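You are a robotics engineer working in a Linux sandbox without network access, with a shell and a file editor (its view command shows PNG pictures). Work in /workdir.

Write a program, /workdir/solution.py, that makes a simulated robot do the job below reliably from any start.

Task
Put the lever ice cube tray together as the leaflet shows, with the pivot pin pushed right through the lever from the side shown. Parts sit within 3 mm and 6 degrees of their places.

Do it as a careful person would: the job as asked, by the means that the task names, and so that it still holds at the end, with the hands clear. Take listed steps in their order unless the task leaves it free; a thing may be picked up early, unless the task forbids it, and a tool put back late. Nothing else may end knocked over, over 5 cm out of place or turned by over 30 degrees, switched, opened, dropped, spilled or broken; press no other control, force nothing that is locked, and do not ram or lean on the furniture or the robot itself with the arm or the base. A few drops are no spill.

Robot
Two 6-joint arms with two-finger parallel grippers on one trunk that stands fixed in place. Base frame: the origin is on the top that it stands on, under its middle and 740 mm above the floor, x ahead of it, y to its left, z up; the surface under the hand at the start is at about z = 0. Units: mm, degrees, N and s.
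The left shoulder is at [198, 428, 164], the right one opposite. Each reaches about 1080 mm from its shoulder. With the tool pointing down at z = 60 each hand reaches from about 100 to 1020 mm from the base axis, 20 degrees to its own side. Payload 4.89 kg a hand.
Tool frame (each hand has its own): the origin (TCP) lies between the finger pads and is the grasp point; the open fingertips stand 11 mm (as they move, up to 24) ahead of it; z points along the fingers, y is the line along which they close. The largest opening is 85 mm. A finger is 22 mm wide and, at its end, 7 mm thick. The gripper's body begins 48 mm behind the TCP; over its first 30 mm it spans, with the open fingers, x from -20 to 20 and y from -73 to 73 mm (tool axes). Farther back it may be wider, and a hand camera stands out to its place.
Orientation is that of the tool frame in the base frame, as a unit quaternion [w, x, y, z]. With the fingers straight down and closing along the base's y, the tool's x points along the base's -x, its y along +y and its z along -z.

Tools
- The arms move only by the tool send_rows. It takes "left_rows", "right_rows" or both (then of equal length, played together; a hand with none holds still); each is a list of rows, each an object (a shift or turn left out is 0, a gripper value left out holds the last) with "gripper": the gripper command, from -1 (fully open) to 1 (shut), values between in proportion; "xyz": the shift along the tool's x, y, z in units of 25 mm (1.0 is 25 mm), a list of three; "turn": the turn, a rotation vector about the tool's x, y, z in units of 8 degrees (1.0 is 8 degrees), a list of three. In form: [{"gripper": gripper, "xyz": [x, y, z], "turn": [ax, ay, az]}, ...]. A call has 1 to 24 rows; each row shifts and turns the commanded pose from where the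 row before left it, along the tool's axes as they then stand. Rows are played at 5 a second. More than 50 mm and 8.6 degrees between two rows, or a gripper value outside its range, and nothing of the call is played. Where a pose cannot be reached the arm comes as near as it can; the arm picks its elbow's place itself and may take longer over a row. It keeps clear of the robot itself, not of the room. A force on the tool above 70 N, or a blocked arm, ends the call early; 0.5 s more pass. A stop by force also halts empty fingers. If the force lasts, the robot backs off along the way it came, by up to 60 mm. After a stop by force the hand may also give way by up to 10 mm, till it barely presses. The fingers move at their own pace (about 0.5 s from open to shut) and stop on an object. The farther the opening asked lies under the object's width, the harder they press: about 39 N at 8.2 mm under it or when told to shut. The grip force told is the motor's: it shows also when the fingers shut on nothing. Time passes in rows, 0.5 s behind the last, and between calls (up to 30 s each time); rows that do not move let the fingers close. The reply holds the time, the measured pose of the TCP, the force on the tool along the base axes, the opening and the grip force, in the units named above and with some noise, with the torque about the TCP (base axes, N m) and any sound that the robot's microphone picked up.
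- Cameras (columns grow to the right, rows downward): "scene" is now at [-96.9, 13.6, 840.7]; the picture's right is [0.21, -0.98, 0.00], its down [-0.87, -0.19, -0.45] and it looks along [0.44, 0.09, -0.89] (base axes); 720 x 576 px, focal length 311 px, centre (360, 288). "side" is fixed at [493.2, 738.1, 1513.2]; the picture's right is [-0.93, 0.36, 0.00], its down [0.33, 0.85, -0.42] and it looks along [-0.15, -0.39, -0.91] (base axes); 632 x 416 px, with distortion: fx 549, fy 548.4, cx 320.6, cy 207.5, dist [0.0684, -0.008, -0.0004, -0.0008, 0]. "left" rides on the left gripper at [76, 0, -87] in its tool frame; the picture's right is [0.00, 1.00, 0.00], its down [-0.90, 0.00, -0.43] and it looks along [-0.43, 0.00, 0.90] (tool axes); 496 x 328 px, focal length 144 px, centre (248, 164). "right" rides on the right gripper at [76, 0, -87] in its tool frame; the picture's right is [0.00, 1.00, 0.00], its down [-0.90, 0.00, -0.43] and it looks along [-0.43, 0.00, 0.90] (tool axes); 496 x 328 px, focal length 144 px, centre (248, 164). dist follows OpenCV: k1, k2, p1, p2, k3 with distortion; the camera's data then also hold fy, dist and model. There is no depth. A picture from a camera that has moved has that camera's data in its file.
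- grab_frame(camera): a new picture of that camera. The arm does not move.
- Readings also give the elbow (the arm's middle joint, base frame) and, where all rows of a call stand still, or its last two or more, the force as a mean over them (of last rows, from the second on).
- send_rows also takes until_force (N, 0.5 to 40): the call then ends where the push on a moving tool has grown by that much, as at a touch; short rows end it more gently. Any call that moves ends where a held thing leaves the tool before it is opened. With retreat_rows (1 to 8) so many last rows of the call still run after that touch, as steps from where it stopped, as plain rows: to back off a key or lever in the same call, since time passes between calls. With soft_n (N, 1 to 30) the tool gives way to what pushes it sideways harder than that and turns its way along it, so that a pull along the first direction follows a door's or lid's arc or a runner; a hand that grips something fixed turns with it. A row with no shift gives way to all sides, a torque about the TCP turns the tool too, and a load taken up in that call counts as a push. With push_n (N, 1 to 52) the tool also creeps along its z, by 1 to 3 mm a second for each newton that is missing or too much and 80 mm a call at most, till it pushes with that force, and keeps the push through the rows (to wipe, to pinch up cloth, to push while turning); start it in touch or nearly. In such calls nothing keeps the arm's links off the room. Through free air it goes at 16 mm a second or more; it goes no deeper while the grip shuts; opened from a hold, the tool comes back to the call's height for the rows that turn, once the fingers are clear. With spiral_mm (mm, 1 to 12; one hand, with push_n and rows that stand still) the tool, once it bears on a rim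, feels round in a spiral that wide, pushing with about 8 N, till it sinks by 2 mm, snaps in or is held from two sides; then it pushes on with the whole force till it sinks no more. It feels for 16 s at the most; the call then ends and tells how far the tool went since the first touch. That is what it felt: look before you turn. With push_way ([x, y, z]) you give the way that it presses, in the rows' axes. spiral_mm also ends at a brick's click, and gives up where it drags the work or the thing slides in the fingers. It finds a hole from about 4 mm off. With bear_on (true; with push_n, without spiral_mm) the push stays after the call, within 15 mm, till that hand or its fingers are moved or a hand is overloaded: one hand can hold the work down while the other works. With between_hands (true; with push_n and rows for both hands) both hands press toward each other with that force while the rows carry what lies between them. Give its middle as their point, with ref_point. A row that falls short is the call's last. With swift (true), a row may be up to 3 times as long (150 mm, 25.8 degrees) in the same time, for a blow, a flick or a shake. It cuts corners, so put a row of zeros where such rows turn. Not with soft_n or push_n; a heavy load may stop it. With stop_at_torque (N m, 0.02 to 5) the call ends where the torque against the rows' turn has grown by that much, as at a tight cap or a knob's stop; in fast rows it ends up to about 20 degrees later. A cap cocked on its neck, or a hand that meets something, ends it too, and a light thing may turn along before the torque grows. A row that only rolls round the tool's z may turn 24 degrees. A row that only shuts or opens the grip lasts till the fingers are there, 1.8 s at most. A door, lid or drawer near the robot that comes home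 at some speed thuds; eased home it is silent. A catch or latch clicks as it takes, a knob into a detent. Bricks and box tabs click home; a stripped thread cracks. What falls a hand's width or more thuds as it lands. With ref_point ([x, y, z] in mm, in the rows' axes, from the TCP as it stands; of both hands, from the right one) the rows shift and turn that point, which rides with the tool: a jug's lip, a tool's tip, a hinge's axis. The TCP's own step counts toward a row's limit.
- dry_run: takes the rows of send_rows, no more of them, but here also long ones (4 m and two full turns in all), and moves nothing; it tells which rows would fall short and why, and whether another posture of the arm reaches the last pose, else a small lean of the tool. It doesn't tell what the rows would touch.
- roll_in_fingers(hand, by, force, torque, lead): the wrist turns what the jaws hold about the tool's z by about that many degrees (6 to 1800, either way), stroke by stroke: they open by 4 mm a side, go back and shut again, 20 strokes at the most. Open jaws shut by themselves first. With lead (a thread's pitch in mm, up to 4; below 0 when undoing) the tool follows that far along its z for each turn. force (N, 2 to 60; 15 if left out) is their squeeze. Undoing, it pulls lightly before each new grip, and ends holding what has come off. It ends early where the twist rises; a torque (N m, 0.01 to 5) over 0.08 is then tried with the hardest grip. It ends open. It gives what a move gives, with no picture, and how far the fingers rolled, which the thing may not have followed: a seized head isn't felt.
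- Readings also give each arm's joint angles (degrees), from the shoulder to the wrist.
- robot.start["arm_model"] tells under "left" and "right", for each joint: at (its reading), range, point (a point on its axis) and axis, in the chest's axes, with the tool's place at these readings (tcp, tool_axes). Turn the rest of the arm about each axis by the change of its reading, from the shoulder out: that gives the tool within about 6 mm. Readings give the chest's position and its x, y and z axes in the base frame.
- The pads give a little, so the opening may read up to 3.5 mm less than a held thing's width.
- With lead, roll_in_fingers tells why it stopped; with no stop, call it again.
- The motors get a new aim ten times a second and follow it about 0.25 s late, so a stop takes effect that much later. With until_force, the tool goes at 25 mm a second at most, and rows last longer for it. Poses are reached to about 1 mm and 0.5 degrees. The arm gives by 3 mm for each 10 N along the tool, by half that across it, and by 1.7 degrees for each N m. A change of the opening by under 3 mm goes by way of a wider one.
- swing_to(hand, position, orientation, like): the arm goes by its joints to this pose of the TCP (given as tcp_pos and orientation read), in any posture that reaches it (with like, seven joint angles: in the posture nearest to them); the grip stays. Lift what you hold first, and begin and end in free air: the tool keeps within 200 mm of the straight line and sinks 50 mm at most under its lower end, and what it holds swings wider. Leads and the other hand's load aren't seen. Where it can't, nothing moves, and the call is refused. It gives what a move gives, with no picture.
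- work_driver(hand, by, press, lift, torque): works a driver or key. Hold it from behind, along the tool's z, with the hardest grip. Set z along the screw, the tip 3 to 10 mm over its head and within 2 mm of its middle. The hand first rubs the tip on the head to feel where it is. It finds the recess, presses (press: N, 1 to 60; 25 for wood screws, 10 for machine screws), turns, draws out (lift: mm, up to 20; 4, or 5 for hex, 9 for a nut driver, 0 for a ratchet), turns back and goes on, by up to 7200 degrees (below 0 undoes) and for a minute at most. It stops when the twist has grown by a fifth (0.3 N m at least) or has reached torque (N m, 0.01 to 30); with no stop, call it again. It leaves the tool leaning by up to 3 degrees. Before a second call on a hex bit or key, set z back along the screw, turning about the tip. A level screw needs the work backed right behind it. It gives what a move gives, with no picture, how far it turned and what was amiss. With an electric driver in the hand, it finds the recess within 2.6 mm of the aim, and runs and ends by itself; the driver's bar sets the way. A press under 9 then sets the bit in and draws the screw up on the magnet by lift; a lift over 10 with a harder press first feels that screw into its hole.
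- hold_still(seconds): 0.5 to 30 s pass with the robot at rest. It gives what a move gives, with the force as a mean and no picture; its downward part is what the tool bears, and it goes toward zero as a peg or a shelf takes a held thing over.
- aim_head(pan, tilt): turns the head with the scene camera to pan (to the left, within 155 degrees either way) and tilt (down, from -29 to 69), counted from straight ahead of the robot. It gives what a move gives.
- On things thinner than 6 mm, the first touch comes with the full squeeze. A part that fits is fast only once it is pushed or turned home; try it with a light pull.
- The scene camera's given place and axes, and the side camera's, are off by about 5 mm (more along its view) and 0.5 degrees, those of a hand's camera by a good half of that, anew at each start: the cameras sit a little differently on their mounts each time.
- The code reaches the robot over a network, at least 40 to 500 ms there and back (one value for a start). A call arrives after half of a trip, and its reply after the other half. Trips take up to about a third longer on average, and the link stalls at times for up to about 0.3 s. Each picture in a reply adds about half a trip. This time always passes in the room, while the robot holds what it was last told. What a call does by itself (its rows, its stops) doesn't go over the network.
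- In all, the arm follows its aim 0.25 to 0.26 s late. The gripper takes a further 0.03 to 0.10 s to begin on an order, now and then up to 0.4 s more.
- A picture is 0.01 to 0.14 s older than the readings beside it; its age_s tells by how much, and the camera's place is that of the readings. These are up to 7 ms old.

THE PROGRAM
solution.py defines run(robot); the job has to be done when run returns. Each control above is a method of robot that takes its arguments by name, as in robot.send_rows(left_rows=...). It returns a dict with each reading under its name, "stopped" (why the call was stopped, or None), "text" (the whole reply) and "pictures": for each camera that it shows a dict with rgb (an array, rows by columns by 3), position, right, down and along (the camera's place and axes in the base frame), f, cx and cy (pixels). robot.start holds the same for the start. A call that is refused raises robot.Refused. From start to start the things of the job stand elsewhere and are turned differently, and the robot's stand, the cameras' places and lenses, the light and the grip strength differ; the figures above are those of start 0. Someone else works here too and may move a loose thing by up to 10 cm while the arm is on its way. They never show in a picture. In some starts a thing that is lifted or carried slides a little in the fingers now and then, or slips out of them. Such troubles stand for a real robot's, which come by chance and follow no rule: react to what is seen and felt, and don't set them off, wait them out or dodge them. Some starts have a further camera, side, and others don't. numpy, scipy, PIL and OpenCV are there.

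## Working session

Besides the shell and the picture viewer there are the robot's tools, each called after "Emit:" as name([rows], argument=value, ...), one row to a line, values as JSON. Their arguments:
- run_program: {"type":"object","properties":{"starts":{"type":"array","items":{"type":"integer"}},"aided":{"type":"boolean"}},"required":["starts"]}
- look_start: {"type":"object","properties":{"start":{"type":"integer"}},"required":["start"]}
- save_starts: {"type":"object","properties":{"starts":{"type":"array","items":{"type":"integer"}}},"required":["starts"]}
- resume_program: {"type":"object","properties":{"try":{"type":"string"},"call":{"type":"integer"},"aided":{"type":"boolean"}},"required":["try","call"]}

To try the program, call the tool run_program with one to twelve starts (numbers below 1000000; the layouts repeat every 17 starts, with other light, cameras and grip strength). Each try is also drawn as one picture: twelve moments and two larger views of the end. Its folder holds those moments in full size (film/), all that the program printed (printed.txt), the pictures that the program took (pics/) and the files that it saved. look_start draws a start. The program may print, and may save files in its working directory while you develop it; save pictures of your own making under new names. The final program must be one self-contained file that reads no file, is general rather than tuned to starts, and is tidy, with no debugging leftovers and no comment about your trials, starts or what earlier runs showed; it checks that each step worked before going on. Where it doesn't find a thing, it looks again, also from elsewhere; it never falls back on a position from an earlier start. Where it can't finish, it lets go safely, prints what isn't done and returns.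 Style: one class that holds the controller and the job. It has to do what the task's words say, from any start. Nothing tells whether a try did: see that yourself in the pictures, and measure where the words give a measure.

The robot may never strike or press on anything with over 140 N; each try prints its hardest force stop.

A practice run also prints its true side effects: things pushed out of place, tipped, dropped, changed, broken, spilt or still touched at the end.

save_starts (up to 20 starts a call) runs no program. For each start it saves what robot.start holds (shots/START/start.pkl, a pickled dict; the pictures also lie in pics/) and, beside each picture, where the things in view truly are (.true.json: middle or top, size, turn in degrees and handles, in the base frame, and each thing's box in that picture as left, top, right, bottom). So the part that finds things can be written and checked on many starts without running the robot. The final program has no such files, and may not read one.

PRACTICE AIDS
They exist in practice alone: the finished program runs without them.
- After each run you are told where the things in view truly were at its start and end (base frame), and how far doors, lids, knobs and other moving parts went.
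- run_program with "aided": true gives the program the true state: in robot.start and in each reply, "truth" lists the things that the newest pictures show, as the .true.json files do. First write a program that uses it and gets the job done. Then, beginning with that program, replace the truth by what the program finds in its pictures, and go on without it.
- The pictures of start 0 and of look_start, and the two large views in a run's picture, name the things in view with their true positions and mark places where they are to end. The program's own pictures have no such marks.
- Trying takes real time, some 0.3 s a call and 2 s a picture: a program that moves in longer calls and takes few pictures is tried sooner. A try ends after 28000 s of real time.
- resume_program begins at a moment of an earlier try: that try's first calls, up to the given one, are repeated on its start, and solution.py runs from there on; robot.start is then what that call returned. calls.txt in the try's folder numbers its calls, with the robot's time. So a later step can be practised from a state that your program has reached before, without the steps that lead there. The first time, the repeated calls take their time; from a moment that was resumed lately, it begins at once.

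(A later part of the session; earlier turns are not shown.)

```bash
cd /workdir; cat src/a_head.py src/b_motion.py
```

```text
"""Assembles the lever ice cube tray: spine, six dividers, link rail, lever, pivot pin.

Units are mm, degrees and N. Poses are 4 x 4 matrices. A part's frame has x along its
length, y the way the fingers close on it and z up from its foot. The tray's frame is the
pan's, with x toward the spine's post.
"""
from collections import namedtuple
from itertools import islice, product
from types import SimpleNamespace

import cv2
import numpy as np
from scipy.ndimage import maximum_filter1d
from scipy.spatial.transform import Rotation


def frame(x=0.0, y=0.0, z=0.0, yaw=0.0, pitch=0.0, roll=0.0):
    pose = np.eye(4)
    pose[:3, :3] = Rotation.from_euler("ZYX", [yaw, pitch, roll], degrees=True).as_matrix()
    pose[:3, 3] = x, y, z
    return pose


def inverse(pose):
    return np.linalg.inv(pose)


def apply(pose, points):
    return np.asarray(points, float) @ pose[:3, :3].T + pose[:3, 3]


def up(height, pose):
    return frame(z=height) @ pose


def at_height(height, pose):
    return up(height - pose[2, 3], pose)


def heading(pose):
    """The turn of a pose about the vertical, told by its y axis."""
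    return np.degrees(np.arctan2(-pose[0, 1], pose[1, 1]))


def bearing_of(offset):
    return np.degrees(np.arctan2(offset[1], offset[0]))


def wrap(angle, period=360.0):
    return (angle + period / 2) % period - period / 2


def gap(a, b):
    """Distance and angle between two poses."""
    step = inverse(a) @ b
    return np.linalg.norm(step[:3, 3]), np.degrees(Rotation.from_matrix(step[:3, :3]).magnitude())


def lattice(box, spacing):
    """Points that fill a box (x0, x1, y0, y1, z0, z1)."""
    axes = [np.linspace(lo, hi, int(np.ceil((hi - lo) / spacing)) + 1)
            for lo, hi in zip(box[::2], box[1::2])]
    return np.stack(np.meshgrid(*axes, indexing="ij"), -1).reshape(-1, 3)


def ramp(value, low, high):
    return np.clip((value - low) / (high - low), 0, 1)


def nudge(step):
    """The pose of a small shift and rotation vector."""
    pose = frame(*step[:3])
    pose[:3, :3] = Rotation.from_rotvec(step[3:], degrees=True).as_matrix()
    return pose


def mirrored(*strokes):
    """Strokes together with their mirror images across the part's long axis."""
    return [(x0, sign * y0, x1, sign * y1, *rest) for x0, y0, x1, y1, *rest in strokes for sign in (1, -1)]


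def box_distance(points, box):
    outside = np.maximum(np.array(box[::2]) - points, points - np.array(box[1::2]))
    return np.linalg.norm(np.maximum(outside, 0), axis=-1) + np.minimum(outside.max(-1), 0)


# The robot: arm lengths, the hand camera's mount, places to look from, and boxes to keep out of.
HANDS = ("left", "right")
SIDE = {"left": 1.0, "right": -1.0}
OTHER = {"left": "right", "right": "left"}
DOWN = frame(pitch=180)
QUARTERS = (0, 180, 90, 270)
UPPER_ARM, FOREARM, WRIST_OFFSET, WRIST_LINK, TOOL_LENGTH = 425.0, 392.0, 134.0, 100.0, 242.0
CAMERA = frame(76.4, 0, -86.6) @ frame(pitch=-25.42) @ frame(yaw=90)
NEAREST_TO_BASE = 102
WORK_AREA = (-150, 720, -610, 610)
OVERVIEWS = (((380, 330, 110), (330, 130, 160)),
             ((300, 230, 200), (400, 20, 110)),
             ((400, 480, 150), (260, 40, 90)))
TRUNK = [(-52, 52, -52, 52, 0, 50), (-60, 56, -40, 40, 50, 86), (0, 69, -31, 31, 80, 110),
         (-140, 30, -45, 45, 80, 135), (-250, 10, -35, 35, 100, 900)]
BACK_WALL = (740, 2000, -2000, 2000, -900, 2000)

# The parts' seats in the tray. The pin goes in toward +y, so its knob ends on the side that the leaflet shows.
FLOOR, POST_TOP, PIVOT_X = 4.0, 66.0, 107.5
SLOTS = (-85.0, -51.0, -17.0, 17.0, 51.0, 85.0)
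RAIL_SEAT = frame(z=36)
LEVER_SEAT = frame(15.5, 0, 47)
PIN_SEAT = frame(PIVOT_X + 0.5, -7, 50.5, 90)
KNOB_ON_LEVER = frame(65, 8, 64, 90)

# Outer boxes: of each thing, of what a fitted part adds to the pan, and of the dividers in their stand.
EXTENT = {
    "pan": (-125, 125, -52, 52, 0, 38),
    "spine": (-121, 121, -1.3, 1.3, 0, 62),
    "divider": (-47.5, 47.5, -1.3, 1.3, 0, 48),
    "rail": (-96, 96, -15, 15, 0, 11),
    "lever": (-103, 103, -15, 15, 0, 19),
    "pin": (-16, 24, -7.5, 7.5, 0, 15),
    "spine stand": (-80, 80, -20, 20, 0, 16),
    "divider stand": (-125, 125, -35, 35, 0, 17),
    "rail rest": (-73, 73, -25, 25, 0, 15),
    "leaflet": (-295, 0, -210, 210, -120, 0),
    "fallen spine": (-121, 121, -16, 16, -1.3, 1.3),
    "fallen divider": (-47.5, 47.5, -16, 16, -1.3, 1.3),
}
ABOVE_RIM = {"spine": (99, 118, -2, 2, 0, 66), "divider": (-87, 87, -9, 9, 0, 52), "rail": (-96, 96, -15, 15, 0, 47),
             "lever": (-88, 119, -11, 11, 0, 66), "pin": (100, 115, -24, 18, 0, 66)}
STOCK = (-108, 108, -50, 50, 0, 54)

# How things rest before they are fitted. A fallen plate is told by the frame of its outline.
STANDS = {"spine": "spine stand", "divider": "divider stand"}
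STAND_SLOTS = (-105.0, -63.0, -21.0, 21.0, 63.0, 105.0)
STAND_FLOOR = 5.3
OUTLINE = frame(z=16, roll=90)
RESTING = {"rail": frame(z=12), "leaflet": frame(pitch=65), "fallen spine": frame(z=10), "fallen divider": frame(z=14)}

# How a part is handled: its width between the fingers, the places (x, z) of the fingertips
# where it may be held, how far it is lifted straight up, how far above its seat it begins to
# engage, and how far below and above its aim the hand may stop when the part is in, since a
# part may have slid in the fingers. A plate that is only half in its slot stops above HALF_IN.
# A fallen plate is held by the edges of its tab or post, with the hand aslant.
HALF_IN = 13.5
Handling = namedtuple("Handling", "width holds lift entry below above")
SHOULDERS = [(x, 20) for x in (-21, 21, -30, 30)]
HANDLING = {
    "spine": Handling(2.6, [(7, 4)], 40, 36, 3.5, 27),
    "divider": Handling(2.6, [(0, 27)] + SHOULDERS, 66, 34, 3.5, 22),
    "rail": Handling(30, [(x, -7) for x in (0, 34, -34)], 35, 17, 11, 9),
    "lever": Handling(22, [(x, 1.5) for x in (-4, 26, -34, -56, 70)], 40, 19, 3.5, 4),
    "pin": Handling(15, [(-16, 1)], 50, 20, 0, 0),
}
BESIDE_POST = HANDLING["divider"]._replace(holds=SHOULDERS, above=HALF_IN)
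FALLEN = {"spine": Handling(18, [(108, 43)], 70, 36, 3.5, 6), "divider": Handling(18, [(0, 38.5)], 70, 34, 3.5, 6)}

# The aims at a seat, one after the other: along and across the part; for the pin, across and up.
NUDGES = ((0, 0), (-1.5, 0), (1.5, 0), (0, 1.2), (0, -1.2), (-3.5, 0), (3.5, 0))
LEVER_NUDGES = ((-2, -0.4), (-4.5, -0.4), (-2, 0.8), (-2, -1.4), (-4.5, 0.8), (-4.5, -1.4), (-7, -0.4))
PIN_NUDGES = ((0, 0), (0, 0.3), (0, 1.7), (1.8, 0), (-1.8, 0), (0, -1.4))

# Spots on top of a part where the fingertips feel whether it is down.
TOUCHES = {"spine": [(108, 0, 62), (-100, 0, 32)], "divider": [(0, 0, 48)],
           "rail": [(0, 0, 6)], "lever": [(-15, 0, 17)]}

# How things look. A patch is a colour, a rectangle (x0, x1, y0, y1, z) and the width of
# the border beyond which the table shows. A stroke (x0, y0, x1, y1, z, width) is an edge,
# or a thin line if it has a width; a width below zero asks for a bright line. Voids are
# strokes past a thing's ends, which must not show.
TABLE_TINT = (-0.23, 0.14)
PATCHES = {
    "pan": ("grey", (-120, 120, -47, 47, 38), 12),
    "spine stand": ("wood", (-77, 77, -17, 17, 9), 9),
    "divider stand": ("wood", (-121, 121, -32, 32, 17), 10),
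    "rail": ("yellow", (-93, 93, -12, 12, 9), 8),
    "lever": ("red", (-100, 100, -7, 7, 15), 9),
    "pin": ("dark", (-13, -3, -4.5, 4.5, 9), 8),
    "leaflet": ("white", (-287, -10, -200, 200, 0), 22),
    "fallen spine": ("grey", (-116, 116, -12, 12, 0), 10),
    "fallen divider": ("grey", (-44, 44, -12, 12, 0), 10),
}
STROKES = {
    "pan": mirrored((-120, 50.45, 120, 50.45, 37.7, -2)) + [(x, -47, x, 47, 37.7, -2) for x in (-123.6, 123.6)],
    "spine": [(x0, 0, x1, 0, z, 2.6) for x0, x1, z in ((-119, -90, 32), (-80, 80, 32), (100, 116.5, 62))]
    + [(x, -.4, x, .4, z, 0) for x, z in ((-119.6, 32), (99, 62), (117.1, 62))]
    + [(x + side, -.4, x + side, .4, 32, 0) for x in SLOTS for side in (-3.3, 3.3)],
    "divider": [(-47, 0, -11, 0, 32, 2.6), (11, 0, 47, 0, 32, 2.6), (-6, 0, 6, 0, 48, 2.6)]
    + [(x, -.4, x, .4, 32, 0) for x in (-47.7, 47.7)],
    "rail": mirrored((-95, 15, 95, 15, 11, 0), (96, 11, 96, 14, 11, 0), (-96, 11, -96, 14, 11, 0))
    + [(x, -8, x, 8, 6, 4.5) for x in SLOTS],
    "lever": mirrored((-101, 10.7, 80, 10.7, 16, 0), (83, 7.3, 102, 7.3, 19, 0), (103.3, 3.5, 103.3, 6, 19, 0))
    + [(-102.7, -8, -102.7, 8, 17, 0), (83, 0, 102, 0, 19, 4.4), (81.8, -1, 81.8, 1, 17, 0)],
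    "pin": mirrored((-14, 7.5, -2, 7.5, 10, 0), (0, 4, 0, 6, 12, 0))
    + [(-16, -4, -16, 4, 14, 0), (3, 0, 20, 0, 7.5, 5), (24, -.4, 24, .4, 7.5, 0)],
    "fallen spine": [(*ends, 0, 0) for ends in (
        (-115, -16, 0, -16), (0, -16, 115, -16), (-117, 16, 0, 16), (0, 16, 97, 16), (-119.6, -10, -119.6, 15),
        (119.6, -10, 119.6, 15), (99, 18, 99, 42), (117.1, 18, 117.1, 42), (102, 46, 114, 46))],
    "fallen divider": [(side * x0, y0, side * x1, y1, 0, 0) for side in (1, -1) for x0, y0, x1, y1 in (
        (5, -16, 43, -16), (11, 16, 46, 16), (47.3, -11, 47.5, 15), (9, 18, 9, 28), (0, 32, 6, 32))],
}
VOIDS = {
    "pan": mirrored((127, 50.45, 139, 50.45, 37.7, -2), (-139, 50.45, -127, 50.45, 37.7, -2)),
    "spine": [(-134, 0, -121, 0, 32, 2.6), (118.5, 0, 130, 0, 62, 2.6)],
    "divider": [(-61, 0, -49, 0, 32, 2.6), (49, 0, 61, 0, 32, 2.6)],
    "lever": mirrored((-116, 10.7, -104, 10.7, 16, 0), (84, 10.7, 100, 10.7, 16, 0), (105, 7.3, 116, 7.3, 19, 0)),
}

# How far a thing may be from the guess at it (along, across, turn), the patch score of a
# thing that is surely found, and the share of its strokes that a good fit shows.
LEEWAY = {"pan": (7, 7, 4), "spine": (18, 7, 4), "divider": (9, 18, 6), "rail": (7, 7, 4), "lever": (14, 7, 4),
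          "pin": (5, 5, 17)}
FOUND = {"pan": 0.6, "spine stand": 0.55, "divider stand": 0.48, "rail": 0.42, "lever": 0.42, "pin": 0.45,
         "leaflet": 0.48, "fallen spine": 0.45, "fallen divider": 0.42}
FITTED = {"pan": 0.5, "spine": 0.62, "divider": 0.68, "rail": 0.5, "lever": 0.38, "pin": 0.5,
          "fallen spine": 0.5, "fallen divider": 0.55}


class TrayJob:
    """Finds the parts with the hand cameras, fits them one by one, and checks each by touch or sight."""

    def __init__(self, robot):
        self.robot = robot
        self.state = dict(robot.start)
        chest = np.array(self.state["chest position"], float)
        self.base = {hand: chest + self.state["arm_model"][hand]["point"][0] for hand in HANDS}
        self.mount = {hand: CAMERA for hand in HANDS}
        self.calibrated = set()
        self.load = {hand: None for hand in HANDS}                    # the plan for the part that a hand holds
        self.known = {}                                               # the poses of things, as last seen
        self.perch = {"spine": frame(z=STAND_FLOOR)}                  # where the next plate sits in its stand
        self.contents = {"pan": set(), "divider stand": {STOCK}}      # boxes round what a thing carries
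        self.leads = {name: self.places(name) for name in HANDLING}   # where to look next for a part
        self.tray_height = EXTENT["pan"][5]
        self.knocks = 0

    # ------------------------------------------------------------------ readings and moves

    def call(self, control, **arguments):
        reply = getattr(self.robot, control)(**arguments)
        self.state.update(reply)
        return reply

    def tool(self, hand):
        w, x, y, z = self.state[hand + "_orientation"]
        pose = frame(*self.state[hand + "_tcp_pos"])
        pose[:3, :3] = Rotation.from_quat([x, y, z, w]).as_matrix()
        return pose

    def width(self, hand):
        return self.state[hand + "_width"]

    @staticmethod
    def tip_reach(width):
        """How far the fingertips stand ahead of the TCP at an opening."""
        return np.sqrt(57.15 ** 2 - (width / 2 - 6.2) ** 2) - 33.0

    def shut_tips(self):
        """The pose of the shut hand that points down on the origin with its fingertips."""
        return DOWN @ frame(z=-self.tip_reach(0))

    @staticmethod
    def rows_between(start, poses):
        rows = []
        for pose in poses:
            step = inverse(start) @ pose
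            turn = Rotation.from_matrix(step[:3, :3]).as_rotvec(degrees=True)
            rows.append({"xyz": (step[:3, 3] / 25).tolist(), "turn": (turn / 8).tolist()})
            start = pose
        return rows

    @staticmethod
    def line(start, end, stride):
        """Evenly spaced poses on the straight way to end."""
        distance, angle = gap(start, end)
        count = int(max(1, np.ceil(distance / stride), np.ceil(angle / 7)))
        turn = Rotation.from_matrix(start[:3, :3].T @ end[:3, :3]).as_rotvec()
        poses = []
        for share in np.arange(1, count + 1) / count:
            pose = start + (end - start) * share
            pose[:3, :3] = start[:3, :3] @ Rotation.from_rotvec(turn * share).as_matrix()
            poses.append(pose)
        return poses

    def follow(self, hand, poses, opening=None, **guard):
        """Plays a path; gives the reason if it was stopped on the way."""
        rows = self.rows_between(self.tool(hand), poses)
        if opening is not None:
            rows[0]["gripper"] = 1 - opening / 42.5
        if not guard:
            rows.append({})
        for first in range(0, len(rows), 24):
            reply = self.call("send_rows", **{hand + "_rows": rows[first:first + 24]}, **guard)
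            if reply["stopped"]:
                return reply["stopped"]
        return None

    def shift(self, hand, target, stride=15.0, opening=None, **guard):
        return self.follow(hand, self.line(self.tool(hand), target, stride), opening, **guard)

    def settle(self, hand, target):
        """Works off in small steps what the arm has left of a quick move through free air."""
        for attempt in range(3):
            distance, angle = gap(self.tool(hand), target)
            if attempt and distance < 1.1 and angle < 0.6 or self.shift(hand, target, 0.1 + distance / 2.5):
                break

    def rise(self, hand, height, opening=None):
        return self.shift(hand, up(height, self.tool(hand)), 10 if self.load[hand] else 15, opening)

    def set_opening(self, hand, opening):
        self.call("send_rows", **{hand + "_rows": [{"gripper": 1 - opening / 42.5}]})

    # ------------------------------------------------------------------ reach and clearance

    def posture(self, hand, pose):
        """The arm's joints and links for a tool pose, or None where it is out of reach."""
        mirror = np.array([1.0, -SIDE[hand], 1.0])
        along, across = pose[:3, 2] * mirror, -pose[:3, 0] * mirror
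        wrist = (pose[:3, 3] - self.base[hand]) * mirror - TOOL_LENGTH * along
        radius = np.hypot(*wrist[:2])
        if radius < WRIST_OFFSET + 15:
            return None
        swing = np.arctan2(wrist[1], wrist[0]) - np.arcsin(WRIST_OFFSET / radius)
        ahead = np.array([np.cos(swing), np.sin(swing), 0])
        aside = np.array([-ahead[1], ahead[0], 0])
        if abs(along @ aside) > 0.95:
            return None
        link = np.cross(along, aside)
        link /= np.linalg.norm(link)
        knuckle = wrist - WRIST_LINK * link
        span = np.hypot(knuckle @ ahead, knuckle[2])
        roll = np.degrees(np.arctan2(np.cross(link, across) @ along, link @ across))
        if not 120 < span < 810:
            return None
        lift = np.arctan2(knuckle @ ahead, knuckle[2]) - np.arccos(
            (span ** 2 + UPPER_ARM ** 2 - FOREARM ** 2) / (2 * span * UPPER_ARM))
        elbow = UPPER_ARM * (np.sin(lift) * ahead + [0, 0, np.cos(lift)])
        links = np.array([[0, 0, -120], [0, 0, 0], 150 * aside, elbow + 138 * aside,
                          knuckle - WRIST_OFFSET * aside, knuckle, wrist])
        return SimpleNamespace(roll=roll, links=links * mirror + self.base[hand],
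                               room=min(span - 155, 805 - span, 2 * (174 - abs(roll))))

    def hand_boxes(self, width):
        """Boxes round the fingers, their links, the palm and the camera, in the tool frame."""
        tip, inner = self.tip_reach(width), width / 2
        boxes = [(-38, 38, -45, 45, -150, -62), (-20, 20, -25, 25, -62, -47),
                 (55, 95, -17, 17, -115, -72), (-80, 0, -22, 22, -165, -110)]
        for x, near, far, back, front in ((11, inner, inner + 8, tip - 8, tip),
                                          (11, inner, inner + 14, tip - 38, tip - 8),
                                          (19, inner + 2, inner + 27, tip - 56, tip - 38),
                                          (19, 12, min(73, inner + 39), tip - 72, tip - 56),
                                          (19, 12, max(62, inner + 31), -90, tip - 72)):
            boxes += [(-x, x, near, far, back, front), (-x, x, -far, -near, back, front)]
        return boxes

    def obstacles(self, skip=()):
        """Each known solid as its name, the way into its frame and its box."""
        return [("room", np.eye(4), box) for box in (*TRUNK, BACK_WALL)] + [
            (name, inverse(pose), box) for name, pose in self.known.items() if name not in skip
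            for box in (EXTENT[name], *self.contents.get(name, ()))]

    @staticmethod
    def link_distance(points, links):
        """How near some points come to an arm's base, shoulder and upper arm."""
        room = np.inf
        for start, end, radius in zip(links, links[1:], (72, 64, 58)):
            share = np.clip((points - start) @ (end - start) / np.sum((end - start) ** 2), 0, 1)
            room = min(room, np.linalg.norm(points - start - share[:, None] * (end - start), axis=1).min() - radius)
        return room

    def clearance(self, hand, poses, width, load=None, skip=(), beside=()):
        """Yields the room that hand, wrist and load have at each pose; below zero if blocked.

        The things in skip don't count, and those in beside don't count for the fingers.
        """
        body = np.vstack([lattice(box, 20) for box in self.hand_boxes(width)])
        points = body
        if load:
            points = np.vstack([body, apply(inverse(load.grip), lattice(EXTENT[load.name], 15))])
            skip = (*skip, load.name)
        bulk = (points[:, 2] < -46) | (np.arange(len(points)) >= len(body))
        solids = self.obstacles(skip)
        neighbour = self.posture(OTHER[hand], self.parking(OTHER[hand])[0]).links
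        for pose in poses:
            arm = self.posture(hand, pose)
            if arm is None:
                yield -np.inf
                continue
            at, wrist = apply(pose, points), arm.links[4:]
            room = min(arm.room, at[bulk, 2].min(), wrist[:, 2].min() - 60, self.link_distance(wrist, neighbour) - 60,
                       self.link_distance(at, neighbour), self.link_distance(at, arm.links) + 8)
            for name, to_box, box in solids:
                room = min(room, box_distance(apply(to_box, at[bulk] if name in beside else at), box).min(),
                           box_distance(apply(to_box, wrist), box).min() - 60)
            if load:
                room = min(room, self.link_distance(at[len(body):], arm.links))
            yield room

    def polar(self, hand, pose):
        """A tool pose as bearing and distance from the arm's base, height, twist and two leans."""
        offset = pose[:2, 3] - self.base[hand][:2]
        bearing, radius = bearing_of(offset), np.hypot(*offset)
        yaw, bank, lean = Rotation.from_matrix((pose @ DOWN)[:3, :3]).as_euler("ZXY", degrees=True)
        slant = np.degrees(np.arcsin(min(1, WRIST_OFFSET / radius)))
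        arm = self.posture(hand, pose)
        rolled = SIDE[hand] * ((arm.roll if arm else 0) + slant)
        return np.array([bearing, radius, pose[2, 3], rolled + wrap(yaw - bearing - rolled), bank, lean])

    def arc(self, hand, first, last, stride):
        """Evenly spaced poses on the way between two polar poses."""
        change = last - first
        length = np.linalg.norm([np.radians(change[0]) * max(first[1], last[1]), change[1], change[2]])
        turn = np.hypot(abs(change[0] + change[3]) + abs(change[4]), change[5])
        count = int(max(1, np.ceil(length / stride), np.ceil(turn / 7.5)))
        bearing, radius, z, twist, bank, lean = np.linspace(first, last, count + 1)[1:].T
        poses = np.tile(np.eye(4), (count, 1, 1))
        poses[:, :3, :3] = Rotation.from_euler("ZXY", np.c_[bearing + twist, bank, lean], degrees=True).as_matrix()
        poses[:, :3, 3] = np.c_[radius * np.cos(np.radians(bearing)), radius * np.sin(np.radians(bearing)), z]
        poses[:, :2, 3] += self.base[hand][:2]
        return list(poses @ DOWN)

    def clear_routes(self, hand, start, end, width, load):
        """Yields ways by up to two via poses that keep clear of all that is known, the shortest first."""
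        at_start, at_end = self.clearance(hand, [start, end], width, load)
        if at_end < 3:
            return
        first, last = self.polar(hand, start), self.polar(hand, end)
        top = max(first[2], last[2])
        nodes = [first, last]
        heights = None, top, top + 45, 350
        for swing, radius, z, turn in product((0, 0.35, 0.65, 1), (None, 310, 420), heights, (0, 0.5, 1)):
            via = first + (last - first) * [swing, swing, swing, turn, turn, turn]
            via[1:3] = radius or via[1], z or via[2]
            nodes.append(via)
        nodes = np.array(nodes)
        lengths = np.linalg.norm((nodes[:, None] - nodes) * [7, 1, 1, 1.2, 3, 3], axis=-1)
        lengths += 30 * (lengths > 0)
        order = np.argsort((lengths[0][:, None] + lengths + lengths[1]).ravel(), kind="stable")
        checked = {}

        def free(a, b, margin):
            if a != b and (a, b, margin) not in checked:
                poses = self.arc(hand, nodes[a], nodes[b], 16)[::-1]
                poses = poses[::4] + poses[2::4] + poses[1::2]
                places = np.array(poses)[:, :3, 3]
                needed = np.minimum(at_start - 2 + 0.4 * np.linalg.norm(places - start[:3, 3], axis=1),
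                                    at_end - 2 + 0.4 * np.linalg.norm(places - end[:3, 3], axis=1))
                rooms = self.clearance(hand, poses, width, load)
                checked[a, b, margin] = all(room >= min(need, margin) for room, need in zip(rooms, needed))
            return a == b or checked[a, b, margin]

        for margin, budget in ((16, 260), (7, 420)):
            used = set()
            for a, b in zip(*np.divmod(order, len(nodes))):
                if len(checked) > budget:
                    break
                stops = list(dict.fromkeys((0, a, b, 1)))
                if a == 1 or b == 0 or used & set(stops[1:-1] or [0]):
                    continue
                if free(0, a, margin) and free(b, 1, margin) and free(a, b, margin):
                    used |= {n for via in stops[1:-1] or [0] for n in np.flatnonzero(lengths[via] < 110)}
                    yield [pose for ends in zip(stops, stops[1:])
                           for pose in self.arc(hand, *nodes[list(ends)], 28.0 if load else 40.0)]

    def in_reach(self, hand, *legs):
        """Asks the robot whether the arm can follow some paths without meeting its own body."""
        spare, total = 24 - len(legs), sum(len(leg) for leg in legs)
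        poses = []
        for leg in legs:
            count = min(len(leg), 1 + spare * len(leg) // total)
            poses += [leg[len(leg) * (index + 1) // count - 1] for index in range(count)]
        try:
            reply = self.robot.dry_run(**{hand + "_rows": self.rows_between(self.tool(hand), poses)})
        except self.robot.Refused:
            return False
        return "fall short" not in reply["text"]

    def go(self, hand, target, opening=None, then=()):
        """Moves through free air; False if there is no clear way there and on along the paths in then."""
        width = max(self.width(hand), opening or 0)
        for path in islice(self.clear_routes(hand, self.tool(hand), target, width, self.load[hand]), 4):
            if self.in_reach(hand, path, *then):
                stopped = self.follow(hand, path, opening)
                if stopped:
                    self.rise(hand, 20)
                    self.knocks += "left the tool" not in stopped
                    if self.knocks > 2:
                        raise RuntimeError(f"the {hand} arm meets something that it hasn't seen")
                return not stopped and gap(self.tool(hand), target)[0] < 8
        return False

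    @staticmethod
    def parking(hand):
        return [frame(260, SIDE[hand] * 790, 320, SIDE[hand] * yaw) @ DOWN for yaw in (60, 150, -30)]

    def park(self, hand):
        """Takes a hand out to its own side, clear of the work and of the other arm."""
        for _ in range(4):
            for spot in self.parking(hand):
                if np.linalg.norm((self.tool(hand) - spot)[:3, 3]) < 20 or self.go(hand, spot):
                    return
            self.go(hand, up(60, self.tool(hand)))
        raise RuntimeError(f"the {hand} hand finds no clear way aside")
```

```bash
cd /workdir; sed -n 1,420p src/d_job.py
```

```text
    # ------------------------------------------------------------------ finding things

    @staticmethod
    def facing(pose, before):
        """The pose of a thing whose ends are alike, end for end as it was before."""
        return pose @ frame(yaw=180) if abs(wrap(heading(pose) - heading(before))) > 90 else pose

    def note(self, name, pose):
        """Keeps a thing's pose; a stand and the plate in its slot go together."""
        if name in self.known and name in ("pan", *STANDS.values()):
            pose = self.facing(pose, self.known[name])
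        self.known[name] = pose
        for part, perch in self.perch.items():
            if name == STANDS[part]:
                self.known[part] = pose @ perch
            elif name == part and pose[2, 3] < STAND_FLOOR + 5:
                self.known[STANDS[part]] = pose @ inverse(perch)

    def seek(self, names, hands=HANDS):
        """Searches the table from above, from ever more places; gives the things that didn't show."""
        views, scores = [], {}
        for spots in OVERVIEWS:
            for hand in hands:
                self.park(OTHER[hand])
                for x, y, yaw in spots:
                    spot = frame(x, SIDE[hand] * y, 330, -SIDE[hand] * yaw) @ DOWN
                    if self.go(hand, spot, None if self.load[hand] else 85):
                        views.append(self.look(hand))
            for name in names:
                pose, scores[name] = self.search(name, views)
                if scores[name] > 0.6 * FOUND[name]:
                    self.note(name, pose)
            if all(scores[name] > FOUND[name] for name in names):
                break
        return [name for name in names if scores[name] <= 0.6 * FOUND[name]]

    def require(self, names, hands=HANDS):
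        for name in self.seek(names, hands):
            raise RuntimeError(f"the {name} is nowhere to be seen")

    def places(self, name):
        """Supposes, each time it is asked, the next place where a part may be."""
        stand = STANDS.get(name)
        while True:
            if name == "divider":
                offset = (inverse(self.known[stand]) @ self.known["pan"])[0, 3]
                for slot in sorted(STAND_SLOTS, key=lambda x: abs(x - offset)):
                    self.perch[name] = frame(slot, 0, STAND_FLOOR, 90)
                    self.note(stand, self.known[stand])
                    yield
                self.contents[stand].clear()
            else:
                yield
            if stand:
                fallen = "fallen " + name
                self.known[name] = self.known[stand] @ RESTING[fallen] @ inverse(OUTLINE)
                yield
                if not self.seek([fallen]):
                    self.known[name] = self.known.pop(fallen) @ inverse(OUTLINE)
                    yield
                self.known.pop(fallen, None)
            self.require([stand or name])

    def viewpoint(self, hand, name, turn, higher=0, outward=0):
        """The tool pose that puts the camera over a thing, with both of its ends in view."""
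        x0, x1, _, _, _, top = EXTENT[name]
        half = (x1 - x0) / 2
        place = apply(self.known[name], [x0 + half, 0, top + max(150, 1.65 * half) + higher])
        offset = place[:2] - self.base[hand][:2]
        place[:2] += outward * offset / np.linalg.norm(offset)
        ahead = 0.4 * half if turn % 180 == 0 else 0
        return frame(*place, heading(self.known[name]) + turn) @ DOWN @ frame(ahead) @ frame(*-CAMERA[:3, 3])

    def inspect(self, hand, name, yaw):
        """Takes a close picture of a thing, with the hand turned as nearly to yaw as it can be."""
        turns = sorted(QUARTERS, key=lambda turn: abs(wrap(heading(self.known[name]) + turn - yaw)))
        loaded = self.load[hand]
        for higher, outward in ((0, 0), (50, 0), (50, 60), (120, 0), (120, 120)):
            for turn in turns:
                if loaded and not self.holds(hand):
                    return None
                if self.go(hand, self.viewpoint(hand, name, turn, higher, outward), None if loaded else 85):
                    return self.look(hand)
        return None

    def recognise(self, name, view):
        """Finds a thing in a close picture, at or near the place where it was; None if it isn't there."""
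        anchor = STANDS.get(name, name)
        rough, score = self.search(anchor, [view], self.known[anchor])
        guesses = [self.known[name]]
        if score < 0.7 * FOUND[anchor]:
            if name in ("rail", "lever", "pin"):
                return None
        elif name in STANDS:
            if gap(rough, self.known[anchor])[0] > 30:
                self.note(anchor, rough)
            guesses = [self.known[name], self.facing(rough, self.known[anchor]) @ self.perch[name]]
        elif name == "pin":
            guesses = [rough @ frame(-8, yaw=yaw) @ frame(8) for yaw in range(0, 360, 30)]
        elif name == "rail":
            guesses = [rough, at_height(0, rough)]
        else:
            guesses = [rough] + guesses * (name == "pan")
        if name in ("spine", "lever"):
            guesses += [guess @ frame(yaw=180) for guess in guesses]
        if name in STANDS:
            guesses = [at_height(z, guess) for z in (STAND_FLOOR, EXTENT[anchor][5]) for guess in guesses]
        pose, share = self.align(name, guesses, [view], *LEEWAY[name])
        if view.hand not in self.calibrated:
            share = self.fit(name, pose, [view], (4, 4, 6, 0, 0, 3))[1]
        if name == "pin" and share <= FITTED[name]:
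            self.tip_over(view.hand, apply(rough, [-8, 0, 28]))
        return pose if share > FITTED[name] else None

    def tip_over(self, hand, place):
        """Sweeps the fingertips through a place, to lay down a pin that stands on its knob."""
        for turn in QUARTERS:
            tips = frame(*place, heading(self.tool(hand)) + turn) @ self.shut_tips()
            start, end = tips @ frame(y=-30), tips @ frame(y=15)
            if next(self.clearance(hand, [end], 0)) > 8 and self.sweep(hand, start, end):
                return

    def locate(self, hand, name, yaw):
        """Measures where a thing is now. False if it isn't near its last place, None if there is no view."""
        if self.has_fallen(name):
            return self.locate_fallen(hand, name)
        for _ in range(3):
            before = self.known[name]
            view = self.inspect(hand, name, yaw)
            if view is None:
                return None
            pose = self.recognise(name, view)
            if pose is not None:
                self.note(name, pose)
            if np.linalg.norm((self.known[name] - before)[:2, 3]) < 20:
                return pose is not None
        return False

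    def has_fallen(self, name):
        return self.known[name][2, 2] < 0.8

    def locate_fallen(self, hand, name):
        """Measures a fallen plate from several sides, since it may rest aslant on something."""
        fallen, guess = "fallen " + name, self.known[name] @ OUTLINE
        guess = frame(*guess[:2, 3], 0, heading(guess)) @ RESTING[fallen]
        for _ in range(3):
            self.known[fallen] = guess
            view = self.inspect(hand, fallen, heading(self.tool(hand)))
            before = self.known.pop(fallen)
            if view is None:
                return None
            guess, score = self.search(fallen, [view], before)
            if score < 0.7 * FOUND[fallen]:
                return False
            if gap(guess, before)[0] < 25:
                break
        views, middle = [view], self.tool(hand)
        for x, y in ((0, 60), (0, -60), (45, 0)):
            if self.go(hand, middle @ frame(x, y)):
                views.append(self.look(hand))
        pose, share = self.fit_outline(fallen, guess, views)
        if share > FITTED[fallen]:
            self.known[name] = pose @ inverse(OUTLINE)
        return share > FITTED[fallen]

    def fit_outline(self, fallen, guess, views):
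        """Fits a fallen plate either way round and either side up; one that lies level is set on its support."""
        flips = (0, 180) if fallen == "fallen spine" else (0,)
        starts = [up(z, guess) @ frame(yaw=yaw, pitch=flip, roll=tilt)
                  for yaw, flip, tilt, z in product((0, 180), flips, (0, 25, -25), (-7, 6))]
        fits = sorted((self.fit(fallen, start, views, (6, 6, 8, 15, 8, 5), 6.0) for start in starts),
                      key=lambda found: -found[1])
        pose, share = self.fit(fallen, fits[0][0], views, (6, 6, 8, 15, 8, 5), 3.0)
        for support in (0, EXTENT[STANDS[fallen.split()[1]]][5]):
            if abs(pose[2, 2]) > 0.997 and abs(pose[2, 3] - support - 2) < 4:
                level = frame(*pose[:2, 3], support + 1.3, heading(pose), 0 if pose[2, 2] > 0 else 180)
                pose = self.fit(fallen, level, views, reach=2.0)[0]
        return pose, share

    def locate_pan(self, hand, yaw):
        loaded = self.load[hand]
        for _ in range(3):
            if self.locate(hand, "pan", yaw) or loaded and not self.holds(hand):
                return
            self.require(["pan"], [hand])
        raise RuntimeError("the pan can't be measured")

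    def use(self, hand):
        """Gives the work area to one hand; at first its camera's mount is measured on the pan."""
        self.park(OTHER[hand])
        for _ in range(3):
            if hand in self.calibrated:
                return
            self.locate_pan(hand, heading(self.tool(hand)))
            views = [self.look(hand)]
            now = round(wrap(heading(self.tool(hand)) - heading(self.known["pan"])) / 90) * 90
            for turn, higher in ((90, 0), (180, 0), (-90, 0), (0, 70)):
                if any(self.go(hand, self.viewpoint(hand, "pan", now + turn, higher + extra), 85) for extra in (0, 50)):
                    views.append(self.look(hand))
            pose, share = self.fit("pan", self.known["pan"], views, (6, 6, 0, 0, 0, 4), 7.0, calibrate=True)
            if share > 0.7:
                self.note("pan", pose)
                self.calibrated.add(hand)
            else:
                self.mount[hand] = CAMERA
        if hand not in self.calibrated:
            raise RuntimeError(f"the {hand} hand's camera can't be measured")

    # ------------------------------------------------------------------ picking and placing

    def holds(self, hand):
        load = self.load[hand]
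        if load and self.width(hand) < max(1.2, load.width - 6):
            self.load[hand] = None
        return self.load[hand] is not None

    def in_tray(self, pose):
        place = (inverse(self.known["pan"]) @ pose)[:3, 3]
        return abs(place[0]) < 125 and abs(place[1]) < 45

    def grips(self, name, handling, pose):
        """Yields the tool poses that may hold a part, in its frame, each with its awkwardness."""
        back = frame(z=-self.tip_reach(handling.width))
        best_place, best_height = handling.holds[0]
        if pose[2, 2] < 0.8:
            side = np.sign(pose[2, 1])
            for slant, flip in product((45, 38, 52, 30, 110, 125), (0, 180)):
                corner = frame(best_place, -1.3 * side, best_height, 90 * side, slant)
                yield corner @ frame(11 if slant < 90 else -11, yaw=flip) @ DOWN @ back, 8 * abs(slant - 45)
            return
        for lean, (place, height), flip in product((0, 10, -10, 20, -20, 30, -30, 40, -40), handling.holds, (0, 180)):
            tips = max(height, 1.0 - pose[2, 3]) + 11 * abs(np.sin(np.radians(lean)))
            cost = 15 * abs(lean) + 4 * abs(abs(place) - abs(best_place)) + 20 * (best_height - height)
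            yield frame(place, 0, tips, 0, lean) @ frame(yaw=flip) @ DOWN @ back, cost

    def plans(self, hand, name, handling, seat, pose=None):
        """Yields the ways in which a hand can take a part to a seat in the tray's frame, the handiest first."""
        pose, pan, options = self.known[name] if pose is None else pose, self.known["pan"], []
        final = self.in_tray(pan @ seat)
        if pose[2, 2] < 0.8:
            handling = FALLEN[name]
            if final and abs(pose[2, 1]) < 0.9999:
                return
        seats = [seat, seat @ frame(yaw=180)] if final and name in ("divider", "rail") else [seat]
        for (grip, cost), seat in product(self.grips(name, handling, pose), seats):
            stations = pose @ grip, pan @ seat @ grip, self.tool(hand)
            arms = [self.posture(hand, at) for at in stations]
            overhangs = final and name == "pin" and grip[0, 2] < -0.1
            if not overhangs and all(arm and arm.room > 8 and at[2, 2] < -0.48 for arm, at in zip(arms[:2], stations)):
                rolls = [arm.roll if arm else 0 for arm in arms]
                cost += 0.5 * abs(rolls[1] - rolls[0]) + 0.2 * abs(rolls[2] - rolls[0])
                options.append(SimpleNamespace(hand=hand, name=name, grip=grip, seat=seat, origin=pose, cost=cost,
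                                               **handling._asdict()))
        under = (STANDS.get(name), "rail rest", "pan" if self.in_tray(pose) else None)
        dead_ends = 0
        for needed, plan in product((3, -6), sorted(options, key=lambda option: option.cost)):
            grasp, seated = pose @ plan.grip, pan @ plan.seat @ plan.grip
            lifted = up(plan.lift, grasp)
            openings = [plan.width + play for play in (24, 14, 8) if needed < min(
                self.clearance(hand, [grasp, up(30, grasp), lifted], plan.width + play, None, (name,), under))]
            if not openings or next(self.clearance(hand, [seated], plan.width + 8, None, (name,),
                                                   ("pan",) if final else ())) < 4:
                continue
            carry = next(self.clear_routes(hand, lifted, self.over_seat(plan), plan.width, plan), None)
            if carry:
                plan.opening, plan.legs = openings[0], ([grasp], [lifted], carry, [seated])
                yield plan
            else:
                dead_ends += 1
                if dead_ends == 4:
                    return

    def over_seat(self, plan, offset=np.eye(4)):
        """The tool pose that holds a part over its seat, clear of the tray."""
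        return up(self.tray_height + 20 - plan.seat[2, 3], self.known["pan"] @ plan.seat @ offset @ plan.grip)

    def take(self, name, handling, seat):
        """Finds a part and lifts it; gives the plan for it, or None if it wasn't found or held."""
        first = {hand: next(self.plans(hand, name, handling, seat), None) for hand in HANDS}
        felt = self.in_tray(self.known[name])

        def effort(hand):
            if felt:
                return gap(self.tool(hand), self.known[name])[0]
            distance = sum(np.linalg.norm(self.known[name][:2, 3] - at[:2])
                           for at in (self.base[hand], 0.5 * (self.tool(hand)[:3, 3] + self.base[hand])))
            return distance / 2 + (first[hand].cost if first[hand] else 600)

        hands = sorted(HANDS, key=effort)
        for hand in hands:
            self.use(hand)
            yaw = heading(self.known[name] @ first[hand].grip if first[hand] else self.tool(hand))
            found = felt or self.locate(hand, name, yaw)
            if self.in_tray(self.known[name]) and not felt:
                return None
            if found is False:
                next(self.leads[name])
                return None
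            plan = found and self.reach_for(self.plans(hand, name, handling, seat))
            if plan:
                return plan if self.pick(plan) else None
        if name in STANDS and not self.has_fallen(name):
            if name == "spine":
                self.known["pan"] = self.known["pan"] @ frame(yaw=180)
            self.require([STANDS[name]])
        elif not any(self.lay_aside(hand, name, handling, seat) or self.rake_out(hand, name) for hand in hands):
            next(self.leads[name])
        return None

    def reach_for(self, plans):
        """Brings the open hand over a part by the first plan that the arm can follow, and gives that plan."""
        for plan in islice(plans, 14):
            grasp = plan.origin @ plan.grip
            top = max(apply(plan.origin, lattice(EXTENT[plan.name], 999))[:, 2].max(),
                      self.tray_height * self.in_tray(plan.origin))
            for height in (40, 80):
                hover = up(top + height - grasp[2, 3], grasp)
                if self.go(plan.hand, hover, plan.opening, plan.legs):
                    self.settle(plan.hand, hover)
                    return plan
        return None

    def free_spots(self, name, handling, seat):
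        """Yields clear places on the table from which a hand could take a part to its seat, the nearest first."""
        now = self.known[name]
        rest = frame(z=1.3, roll=90 * np.sign(now[2, 1])) if self.has_fallen(name) else np.eye(4)
        yaw = bearing_of(now[:, 0])
        places = [(x, y, turn) for x, y, _ in lattice((180, 540, -480, 480, 0, 0), 60) for turn in range(-135, 181, 45)]
        places.sort(key=lambda place: np.linalg.norm(place[:2] - now[:2, 3]) + abs(place[2]))
        solids = self.obstacles((name,))
        for x, y, turn in places:
            spot = frame(x, y, 0, yaw + turn) @ rest
            points = apply(spot, lattice(EXTENT[name], 20))
            if all(box_distance(apply(to_box, points), box).min() > 35 for _, to_box, box in solids):
                if any(next(self.plans(hand, name, handling, seat, spot), None) for hand in HANDS):
                    yield spot

    def lay_aside(self, hand, name, handling, seat):
        """Moves a part that can't go straight to its seat to a better place on the table."""
        self.use(hand)
        if self.in_tray(self.known[name]) or self.locate(hand, name, heading(self.tool(hand))):
            for spot in islice(self.free_spots(name, handling, seat), 8):
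                plan = self.reach_for(self.plans(hand, name, handling, inverse(self.known["pan"]) @ spot))
                if plan:
                    if self.pick(plan):
                        plan.origin = spot
                        self.put_back(plan)
                    return True
        return False

    def rakes(self, hand, name):
        """Yields level strokes of the shut fingertips that draw a part away from the nearest foot of the robot."""
        points = apply(self.known[name], lattice(EXTENT[name], 6))
        middle = points[:, :2].mean(0)
        feet = [base[:2] for base in self.base.values()] + [np.zeros(2)]
        foot = min(feet, key=lambda at: np.linalg.norm(middle - at))
        outward = frame(*foot, 0, bearing_of(middle - foot))
        local, solids = apply(inverse(outward), points), self.obstacles((name,))
        for length, aside, slack, turn in product((80, 50), (0, 30, -30, 60, -60, 85, -85), (16, 24, 32), QUARTERS):
            met, way = local[np.abs(local[:, 1] - aside) < 8, 0], frame(*length * outward[:3, 0])
            if not len(met) or np.hypot(met.min() - slack, aside) < NEAREST_TO_BASE:
                continue
            place = met.min() - slack, aside
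            start = outward @ frame(*place, 8, bearing_of(place), 40) @ frame(yaw=turn) @ self.shut_tips()
            if min(*self.clearance(hand, [start], 0), *self.clearance(hand, [way @ start], 0, skip=(name,)),
                   *(box_distance(apply(to_box @ way, points), box).min() for _, to_box, box in solids)) > 1:
                yield start, way @ start

    def rake_out(self, hand, name):
        """Draws a part that no hand can take out into the open."""
        return not self.in_tray(self.known[name]) and any(
            self.sweep(hand, start, end) for start, end in islice(self.rakes(hand, name), 30))

    def sweep(self, hand, start, end):
        """Lowers the shut fingers to a pose and moves them gently to another; False if there is no way there."""
        if not self.go(hand, up(40, start), 0, [[start], [end]]):
            return False
        self.settle(hand, up(40, start))
        self.shift(hand, start, 4, until_force=5)
        self.shift(hand, end, 4, until_force=8)
        self.rise(hand, 45)
        return True

    def pick(self, plan):
        """Goes down on a part, shuts the fingers and lifts it; tells whether it is held."""
        hand, grasp, hover = plan.hand, plan.origin @ plan.grip, self.tool(plan.hand)
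        self.shift(hand, up(-3 * self.has_fallen(plan.name), grasp), 5, until_force=8)
        if (self.tool(hand) - grasp)[2, 3] < 4 + 6 * self.has_fallen(plan.name):
            self.set_opening(hand, 0)
            error = (inverse(grasp) @ self.tool(hand))[:3, 3]
            plan.grip = plan.grip @ frame(error[0], 0, error[2])
            self.load[hand] = plan
            if self.holds(hand) and self.width(hand) < plan.width + 2.5:
                self.rise(hand, plan.lift)
                if self.holds(hand):
                    return True
            self.load[hand] = None
            self.set_opening(hand, plan.opening)
        self.shift(hand, up(max(0, (hover - self.tool(hand))[2, 3]), self.tool(hand)))
        return False

    def slide(self, hand, distances):
        """Moves a hand gently along the tray, through some distances from where it is."""
        start, ahead = self.tool(hand), self.known["pan"][:3, 0]
        for distance in distances:
            self.shift(hand, frame(*distance * ahead) @ start, 1.5, until_force=8)

    def release(self, plan):
        self.set_opening(plan.hand, plan.width + 8)
        self.load[plan.hand] = None
        self.rise(plan.hand, max(15, POST_TOP + 40 - self.tool(plan.hand)[2, 3]))

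    def carry_back(self, plan):
        """Brings a held part over the place that it came from; False if there is no way there."""
        grasp = plan.origin @ plan.grip
        return any(self.go(plan.hand, up(plan.lift + more, grasp)) for more in (0, 40, -8))

    def put_back(self, plan):
        """Sets a held part down where it came from, or else where the hand is."""
```

```bash
cd /workdir; sed -n 420,660p src/d_job.py
```

```text
        """Sets a held part down where it came from, or else where the hand is."""
        hand, grasp, back = plan.hand, plan.origin @ plan.grip, self.carry_back(plan)
        self.known[plan.name] = plan.origin
        if back:
            self.settle(hand, up(plan.lift, grasp))
        if self.holds(hand):
            depth = (self.tool(hand) - grasp)[2, 3] + 3
            self.shift(hand, up(-depth, self.tool(hand)), 4, until_force=6)
            if not back:
                self.known[plan.name] = self.tool(hand) @ inverse(plan.grip)
            self.release(plan)

    def approach(self, plan, offset):
        """Measures the pan and brings the held part over its seat."""
        hand = plan.hand
        self.locate_pan(hand, heading(self.over_seat(plan)))
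        seated = self.known["pan"] @ plan.seat @ plan.grip
        return self.holds(hand) and self.go(hand, self.over_seat(plan, offset), then=[[seated]])

    def lower_in(self, plan):
        """Lowers the held part into its seat; where it stands proud, tries a little to one side."""
        hand = plan.hand
        for attempt, (along, across) in enumerate(LEVER_NUDGES if plan.name == "lever" else NUDGES):
            if not self.approach(plan, frame(along, across)):
                return False
            aim = self.known["pan"] @ plan.seat @ frame(along, across) @ plan.grip
            self.shift(hand, up(plan.entry + 18, aim), 10)
            self.settle(hand, up(plan.entry + 18, aim))
            self.shift(hand, up(-plan.below - 1.5, aim), 4, until_force=8)
            proud = (self.tool(hand) - aim)[2, 3]
            if not self.holds(hand):
                return True
            if -plan.below < proud < max(plan.above, 0 if attempt < 2 else 14.5 if attempt < 4 else 17):
                if plan.name == "lever":
                    self.rise(hand, 1)
                    self.slide(hand, (3.5 - along, 1.5 - along))
                return True
            self.rise(hand, (self.over_seat(plan) - self.tool(hand))[2, 3])
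        return False

    def pivot_place(self, hand):
        pose, _ = self.align("pan", [self.known["pan"]], [self.look(hand)], aside=12, turn=5)
        return apply(pose, [PIVOT_X, 0, 0])

    def push_in(self, plan):
        """Pushes the held pin through the lever. A pin that misses shoves the light tray along.

        The pin is aimed a little low, so that it rides on the holes' floor and holds the tray down.
        """
        hand = plan.hand
        for attempt, (across, height) in enumerate(PIN_NUDGES):
            if attempt:
                sag = self.touch_down(hand, [self.known["pan"] @ KNOB_ON_LEVER @ plan.grip])
                plan.grip = up(np.clip(sag, -3, 8), plan.grip)
            if not self.approach(plan, frame(-32, across)):
                return False

            def at(depth):
                return self.known["pan"] @ plan.seat @ frame(depth, across, height - 1.1) @ plan.grip

            if not self.shift(hand, at(-32), 5, until_force=6):
                self.settle(hand, at(-32))
                before = self.pivot_place(hand)
                if not any(self.shift(hand, at(depth), 2, until_force=6)
                           or np.linalg.norm(self.pivot_place(hand) - before) > 2.2 for depth in (-17, -12, -6)):
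                    self.shift(hand, at(0), 1.5, until_force=6)
                    return True
                self.shift(hand, at(-34), 4)
            self.rise(hand, 40)
        return False

    def touch_down(self, hand, targets):
        """Lowers the shut hand toward the first pose that it can reach; gives how far above it it stops."""
        for target in targets:
            hover = up(self.tray_height + 36 - target[2, 3], target)
            if self.go(hand, hover, 0, [[target]]):
                self.settle(hand, hover)
                self.shift(hand, up(-7, target), 4, until_force=5)
                height = (self.tool(hand) - target)[2, 3]
                self.rise(hand, (hover - self.tool(hand))[2, 3])
                return height
        return 0.0

    def feel(self, hand, spot):
        """Presses the fingertips on a spot; gives how far above it they stop."""
        turns = sorted((0, 180), key=lambda turn: abs(wrap(heading(spot) + turn - heading(self.tool(hand)))))
        tips = self.shut_tips()
        return self.touch_down(hand, [spot @ frame(0, 0, 11 * abs(np.sin(np.radians(lean))), turn, lean) @ tips
                                      for lean, turn in product((0, 15, -15, 30, -30), turns)])

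    def offset_in_tray(self, hand, name, seat, ahead=0):
        """Looks at a part in the tray; gives its pose relative to its seat, or None if it isn't there."""
        self.known[name] = self.known["pan"] @ seat @ frame(ahead)
        view = self.inspect(hand, name, heading(self.tool(hand)))
        if view is None:
            return np.eye(4)
        pan, share = self.align("pan", [self.known["pan"]], [view])
        if share > FITTED["pan"]:
            self.known["pan"] = pan
        place = self.known["pan"] @ seat
        pose, share = self.align(name, [place], [view], *((9, 5, 12) if name == "pin" else (9, 11, 4)))
        return inverse(place) @ pose if share > 0.8 * FITTED[name] else None

    def seated(self, plan):
        """Checks a part that was let go, by touch and by sight; if it is amiss, notes where it lies."""
        hand, name, seat = plan.hand, plan.name, plan.seat
        self.use(hand)
        if name == "pin":
            return self.pin_home(plan)

        def touch():
            return [self.feel(hand, self.known["pan"] @ seat @ frame(*spot)) for spot in TOUCHES[name]]

        heights = touch()
        if name == "spine" and heights[0] < -4 and heights[1] > 20:
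            self.known["pan"] = self.known["pan"] @ frame(yaw=180)
            heights = touch()
        if min(heights) < -4 and self.offset_in_tray(hand, name, seat) is not None:
            heights = touch()
        if min(heights) < -4:
            self.known[name] = plan.origin
            return False
        offset = self.offset_in_tray(hand, name, seat) if name == "lever" else None
        offset = np.eye(4) if offset is None else offset
        self.known[name] = up(np.mean(heights), self.known["pan"] @ seat @ offset)
        ends = apply(offset, [(x, 0, 0) for x in EXTENT[name][:2]])
        return max(heights) < 2.2 and np.abs(offset[:2, 3]).max() < 3 and np.abs(ends[:, 1]).max() < 5.5

    def pin_home(self, plan):
        """Looks at the pin's knob and pushes it on with the shut fingers while it stands off.

        Two views agree on the pin's place only if it is up in the lever.
        """
        hand = plan.hand
        for ahead in (-4, 4, -10, 0):
            near, far = (self.offset_in_tray(hand, "pin", plan.seat, ahead + more) for more in (0, 45))
            if near is None or far is None or abs(near[0, 3] - far[0, 3]) > 5:
                continue
            if near[0, 3] > -2:
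                return True
            behind, home = (self.known["pan"] @ plan.seat @ frame(depth, 0, 2) @ plan.grip
                            for depth in (near[0, 3] - 17, -10.7))
            if self.go(hand, up(35, behind), 0) and not self.shift(hand, behind, 4, until_force=5):
                self.shift(hand, home, 2, until_force=6)
                self.shift(hand, behind, 4)
            self.rise(hand, 35)
        self.known["pin"] = plan.origin
        return False

    def deliver(self, plan):
        """Brings a held part into its seat and lets go; puts it back if it doesn't go in."""
        if self.push_in(plan) if plan.name == "pin" else self.lower_in(plan):
            self.release(plan)
            self.known[plan.name] = self.known["pan"] @ plan.seat
        elif self.holds(plan.hand):
            self.put_back(plan)

    def install(self, name, seat, handling=None):
        """Takes a part and puts it in its seat, anew until it is found to sit there.

        A part that sits badly twice goes back to where it came from, to be measured again.
        """
        next(self.leads[name])
        home, retries, plan = self.known[name], 0, None
        for _ in range(16):
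            taken = self.take(name, handling or HANDLING[name], seat)
            if taken:
                plan = taken
                retries = retries + 1 if self.in_tray(plan.origin) else 0
                if retries:
                    plan.origin, plan.above = home, min(plan.above, HALF_IN)
                elif not self.has_fallen(name):
                    home = plan.origin
                if retries >= 2 and self.carry_back(plan):
                    self.put_back(plan)
                else:
                    self.deliver(plan)
            if plan and self.in_tray(self.known[name]):
                self.contents["pan"].add(ABOVE_RIM[name])
                self.tray_height = POST_TOP
                if self.seated(plan):
                    del self.known[name]
                    return
        raise RuntimeError(f"the {name} doesn't go into its place")

    # ------------------------------------------------------------------ the job

    def survey(self):
        for hand in HANDS:
            self.rise(hand, max(0, 340 - self.tool(hand)[2, 3]))
        self.require(["leaflet", "pan", "spine stand", "divider stand", "rail", "lever", "pin"])
        self.known["rail rest"] = at_height(0, self.known["rail"])

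    def fit_spine(self):
        """The post goes to that end of the pan where a hand has the most room for the pin."""
        def room(pan):
            poses = [pan @ frame(PIVOT_X, -39, 75, yaw) @ DOWN for yaw in (90, -90)]
            rooms = [list(self.clearance(hand, poses, 25, skip=("pan", "spine", "rail", "lever", "pin")))
                     for hand in HANDS]
            return np.clip(rooms, 0, 60).sum() + 0.1 * apply(pan, [PIVOT_X, 0, 0]) @ [1, -1, 0]

        self.known["pan"] = max(self.known["pan"], self.known["pan"] @ frame(yaw=180), key=room)
        self.install("spine", frame(z=FLOOR))
        del self.perch["spine"]

    def fit_dividers(self):
        for slot in SLOTS:
            self.install("divider", frame(slot, 0, FLOOR, -90), BESIDE_POST if slot == SLOTS[-1] else None)
        del self.perch["divider"]

    def fit_rail(self):
        self.install("rail", RAIL_SEAT)

    def fit_lever(self):
        self.install("lever", LEVER_SEAT)

    def fit_pin(self):
        self.install("pin", PIN_SEAT)

    def withdraw(self):
        for hand in HANDS:
            try:
                if self.holds(hand):
                    self.put_back(self.load[hand])
                self.park(hand)
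            except (RuntimeError, self.robot.Refused) as trouble:
                print(trouble)

    def run(self):
        steps = {"survey": self.survey, "spine": self.fit_spine, "dividers": self.fit_dividers,
                 "link rail": self.fit_rail, "lever": self.fit_lever, "pivot pin": self.fit_pin}
        try:
            for name in list(steps):
                steps[name]()
                del steps[name]
            print("The tray is assembled.")
        except (RuntimeError, self.robot.Refused) as trouble:
            print(f"Not done: {', '.join(steps)} ({trouble}).")
        self.withdraw()
```

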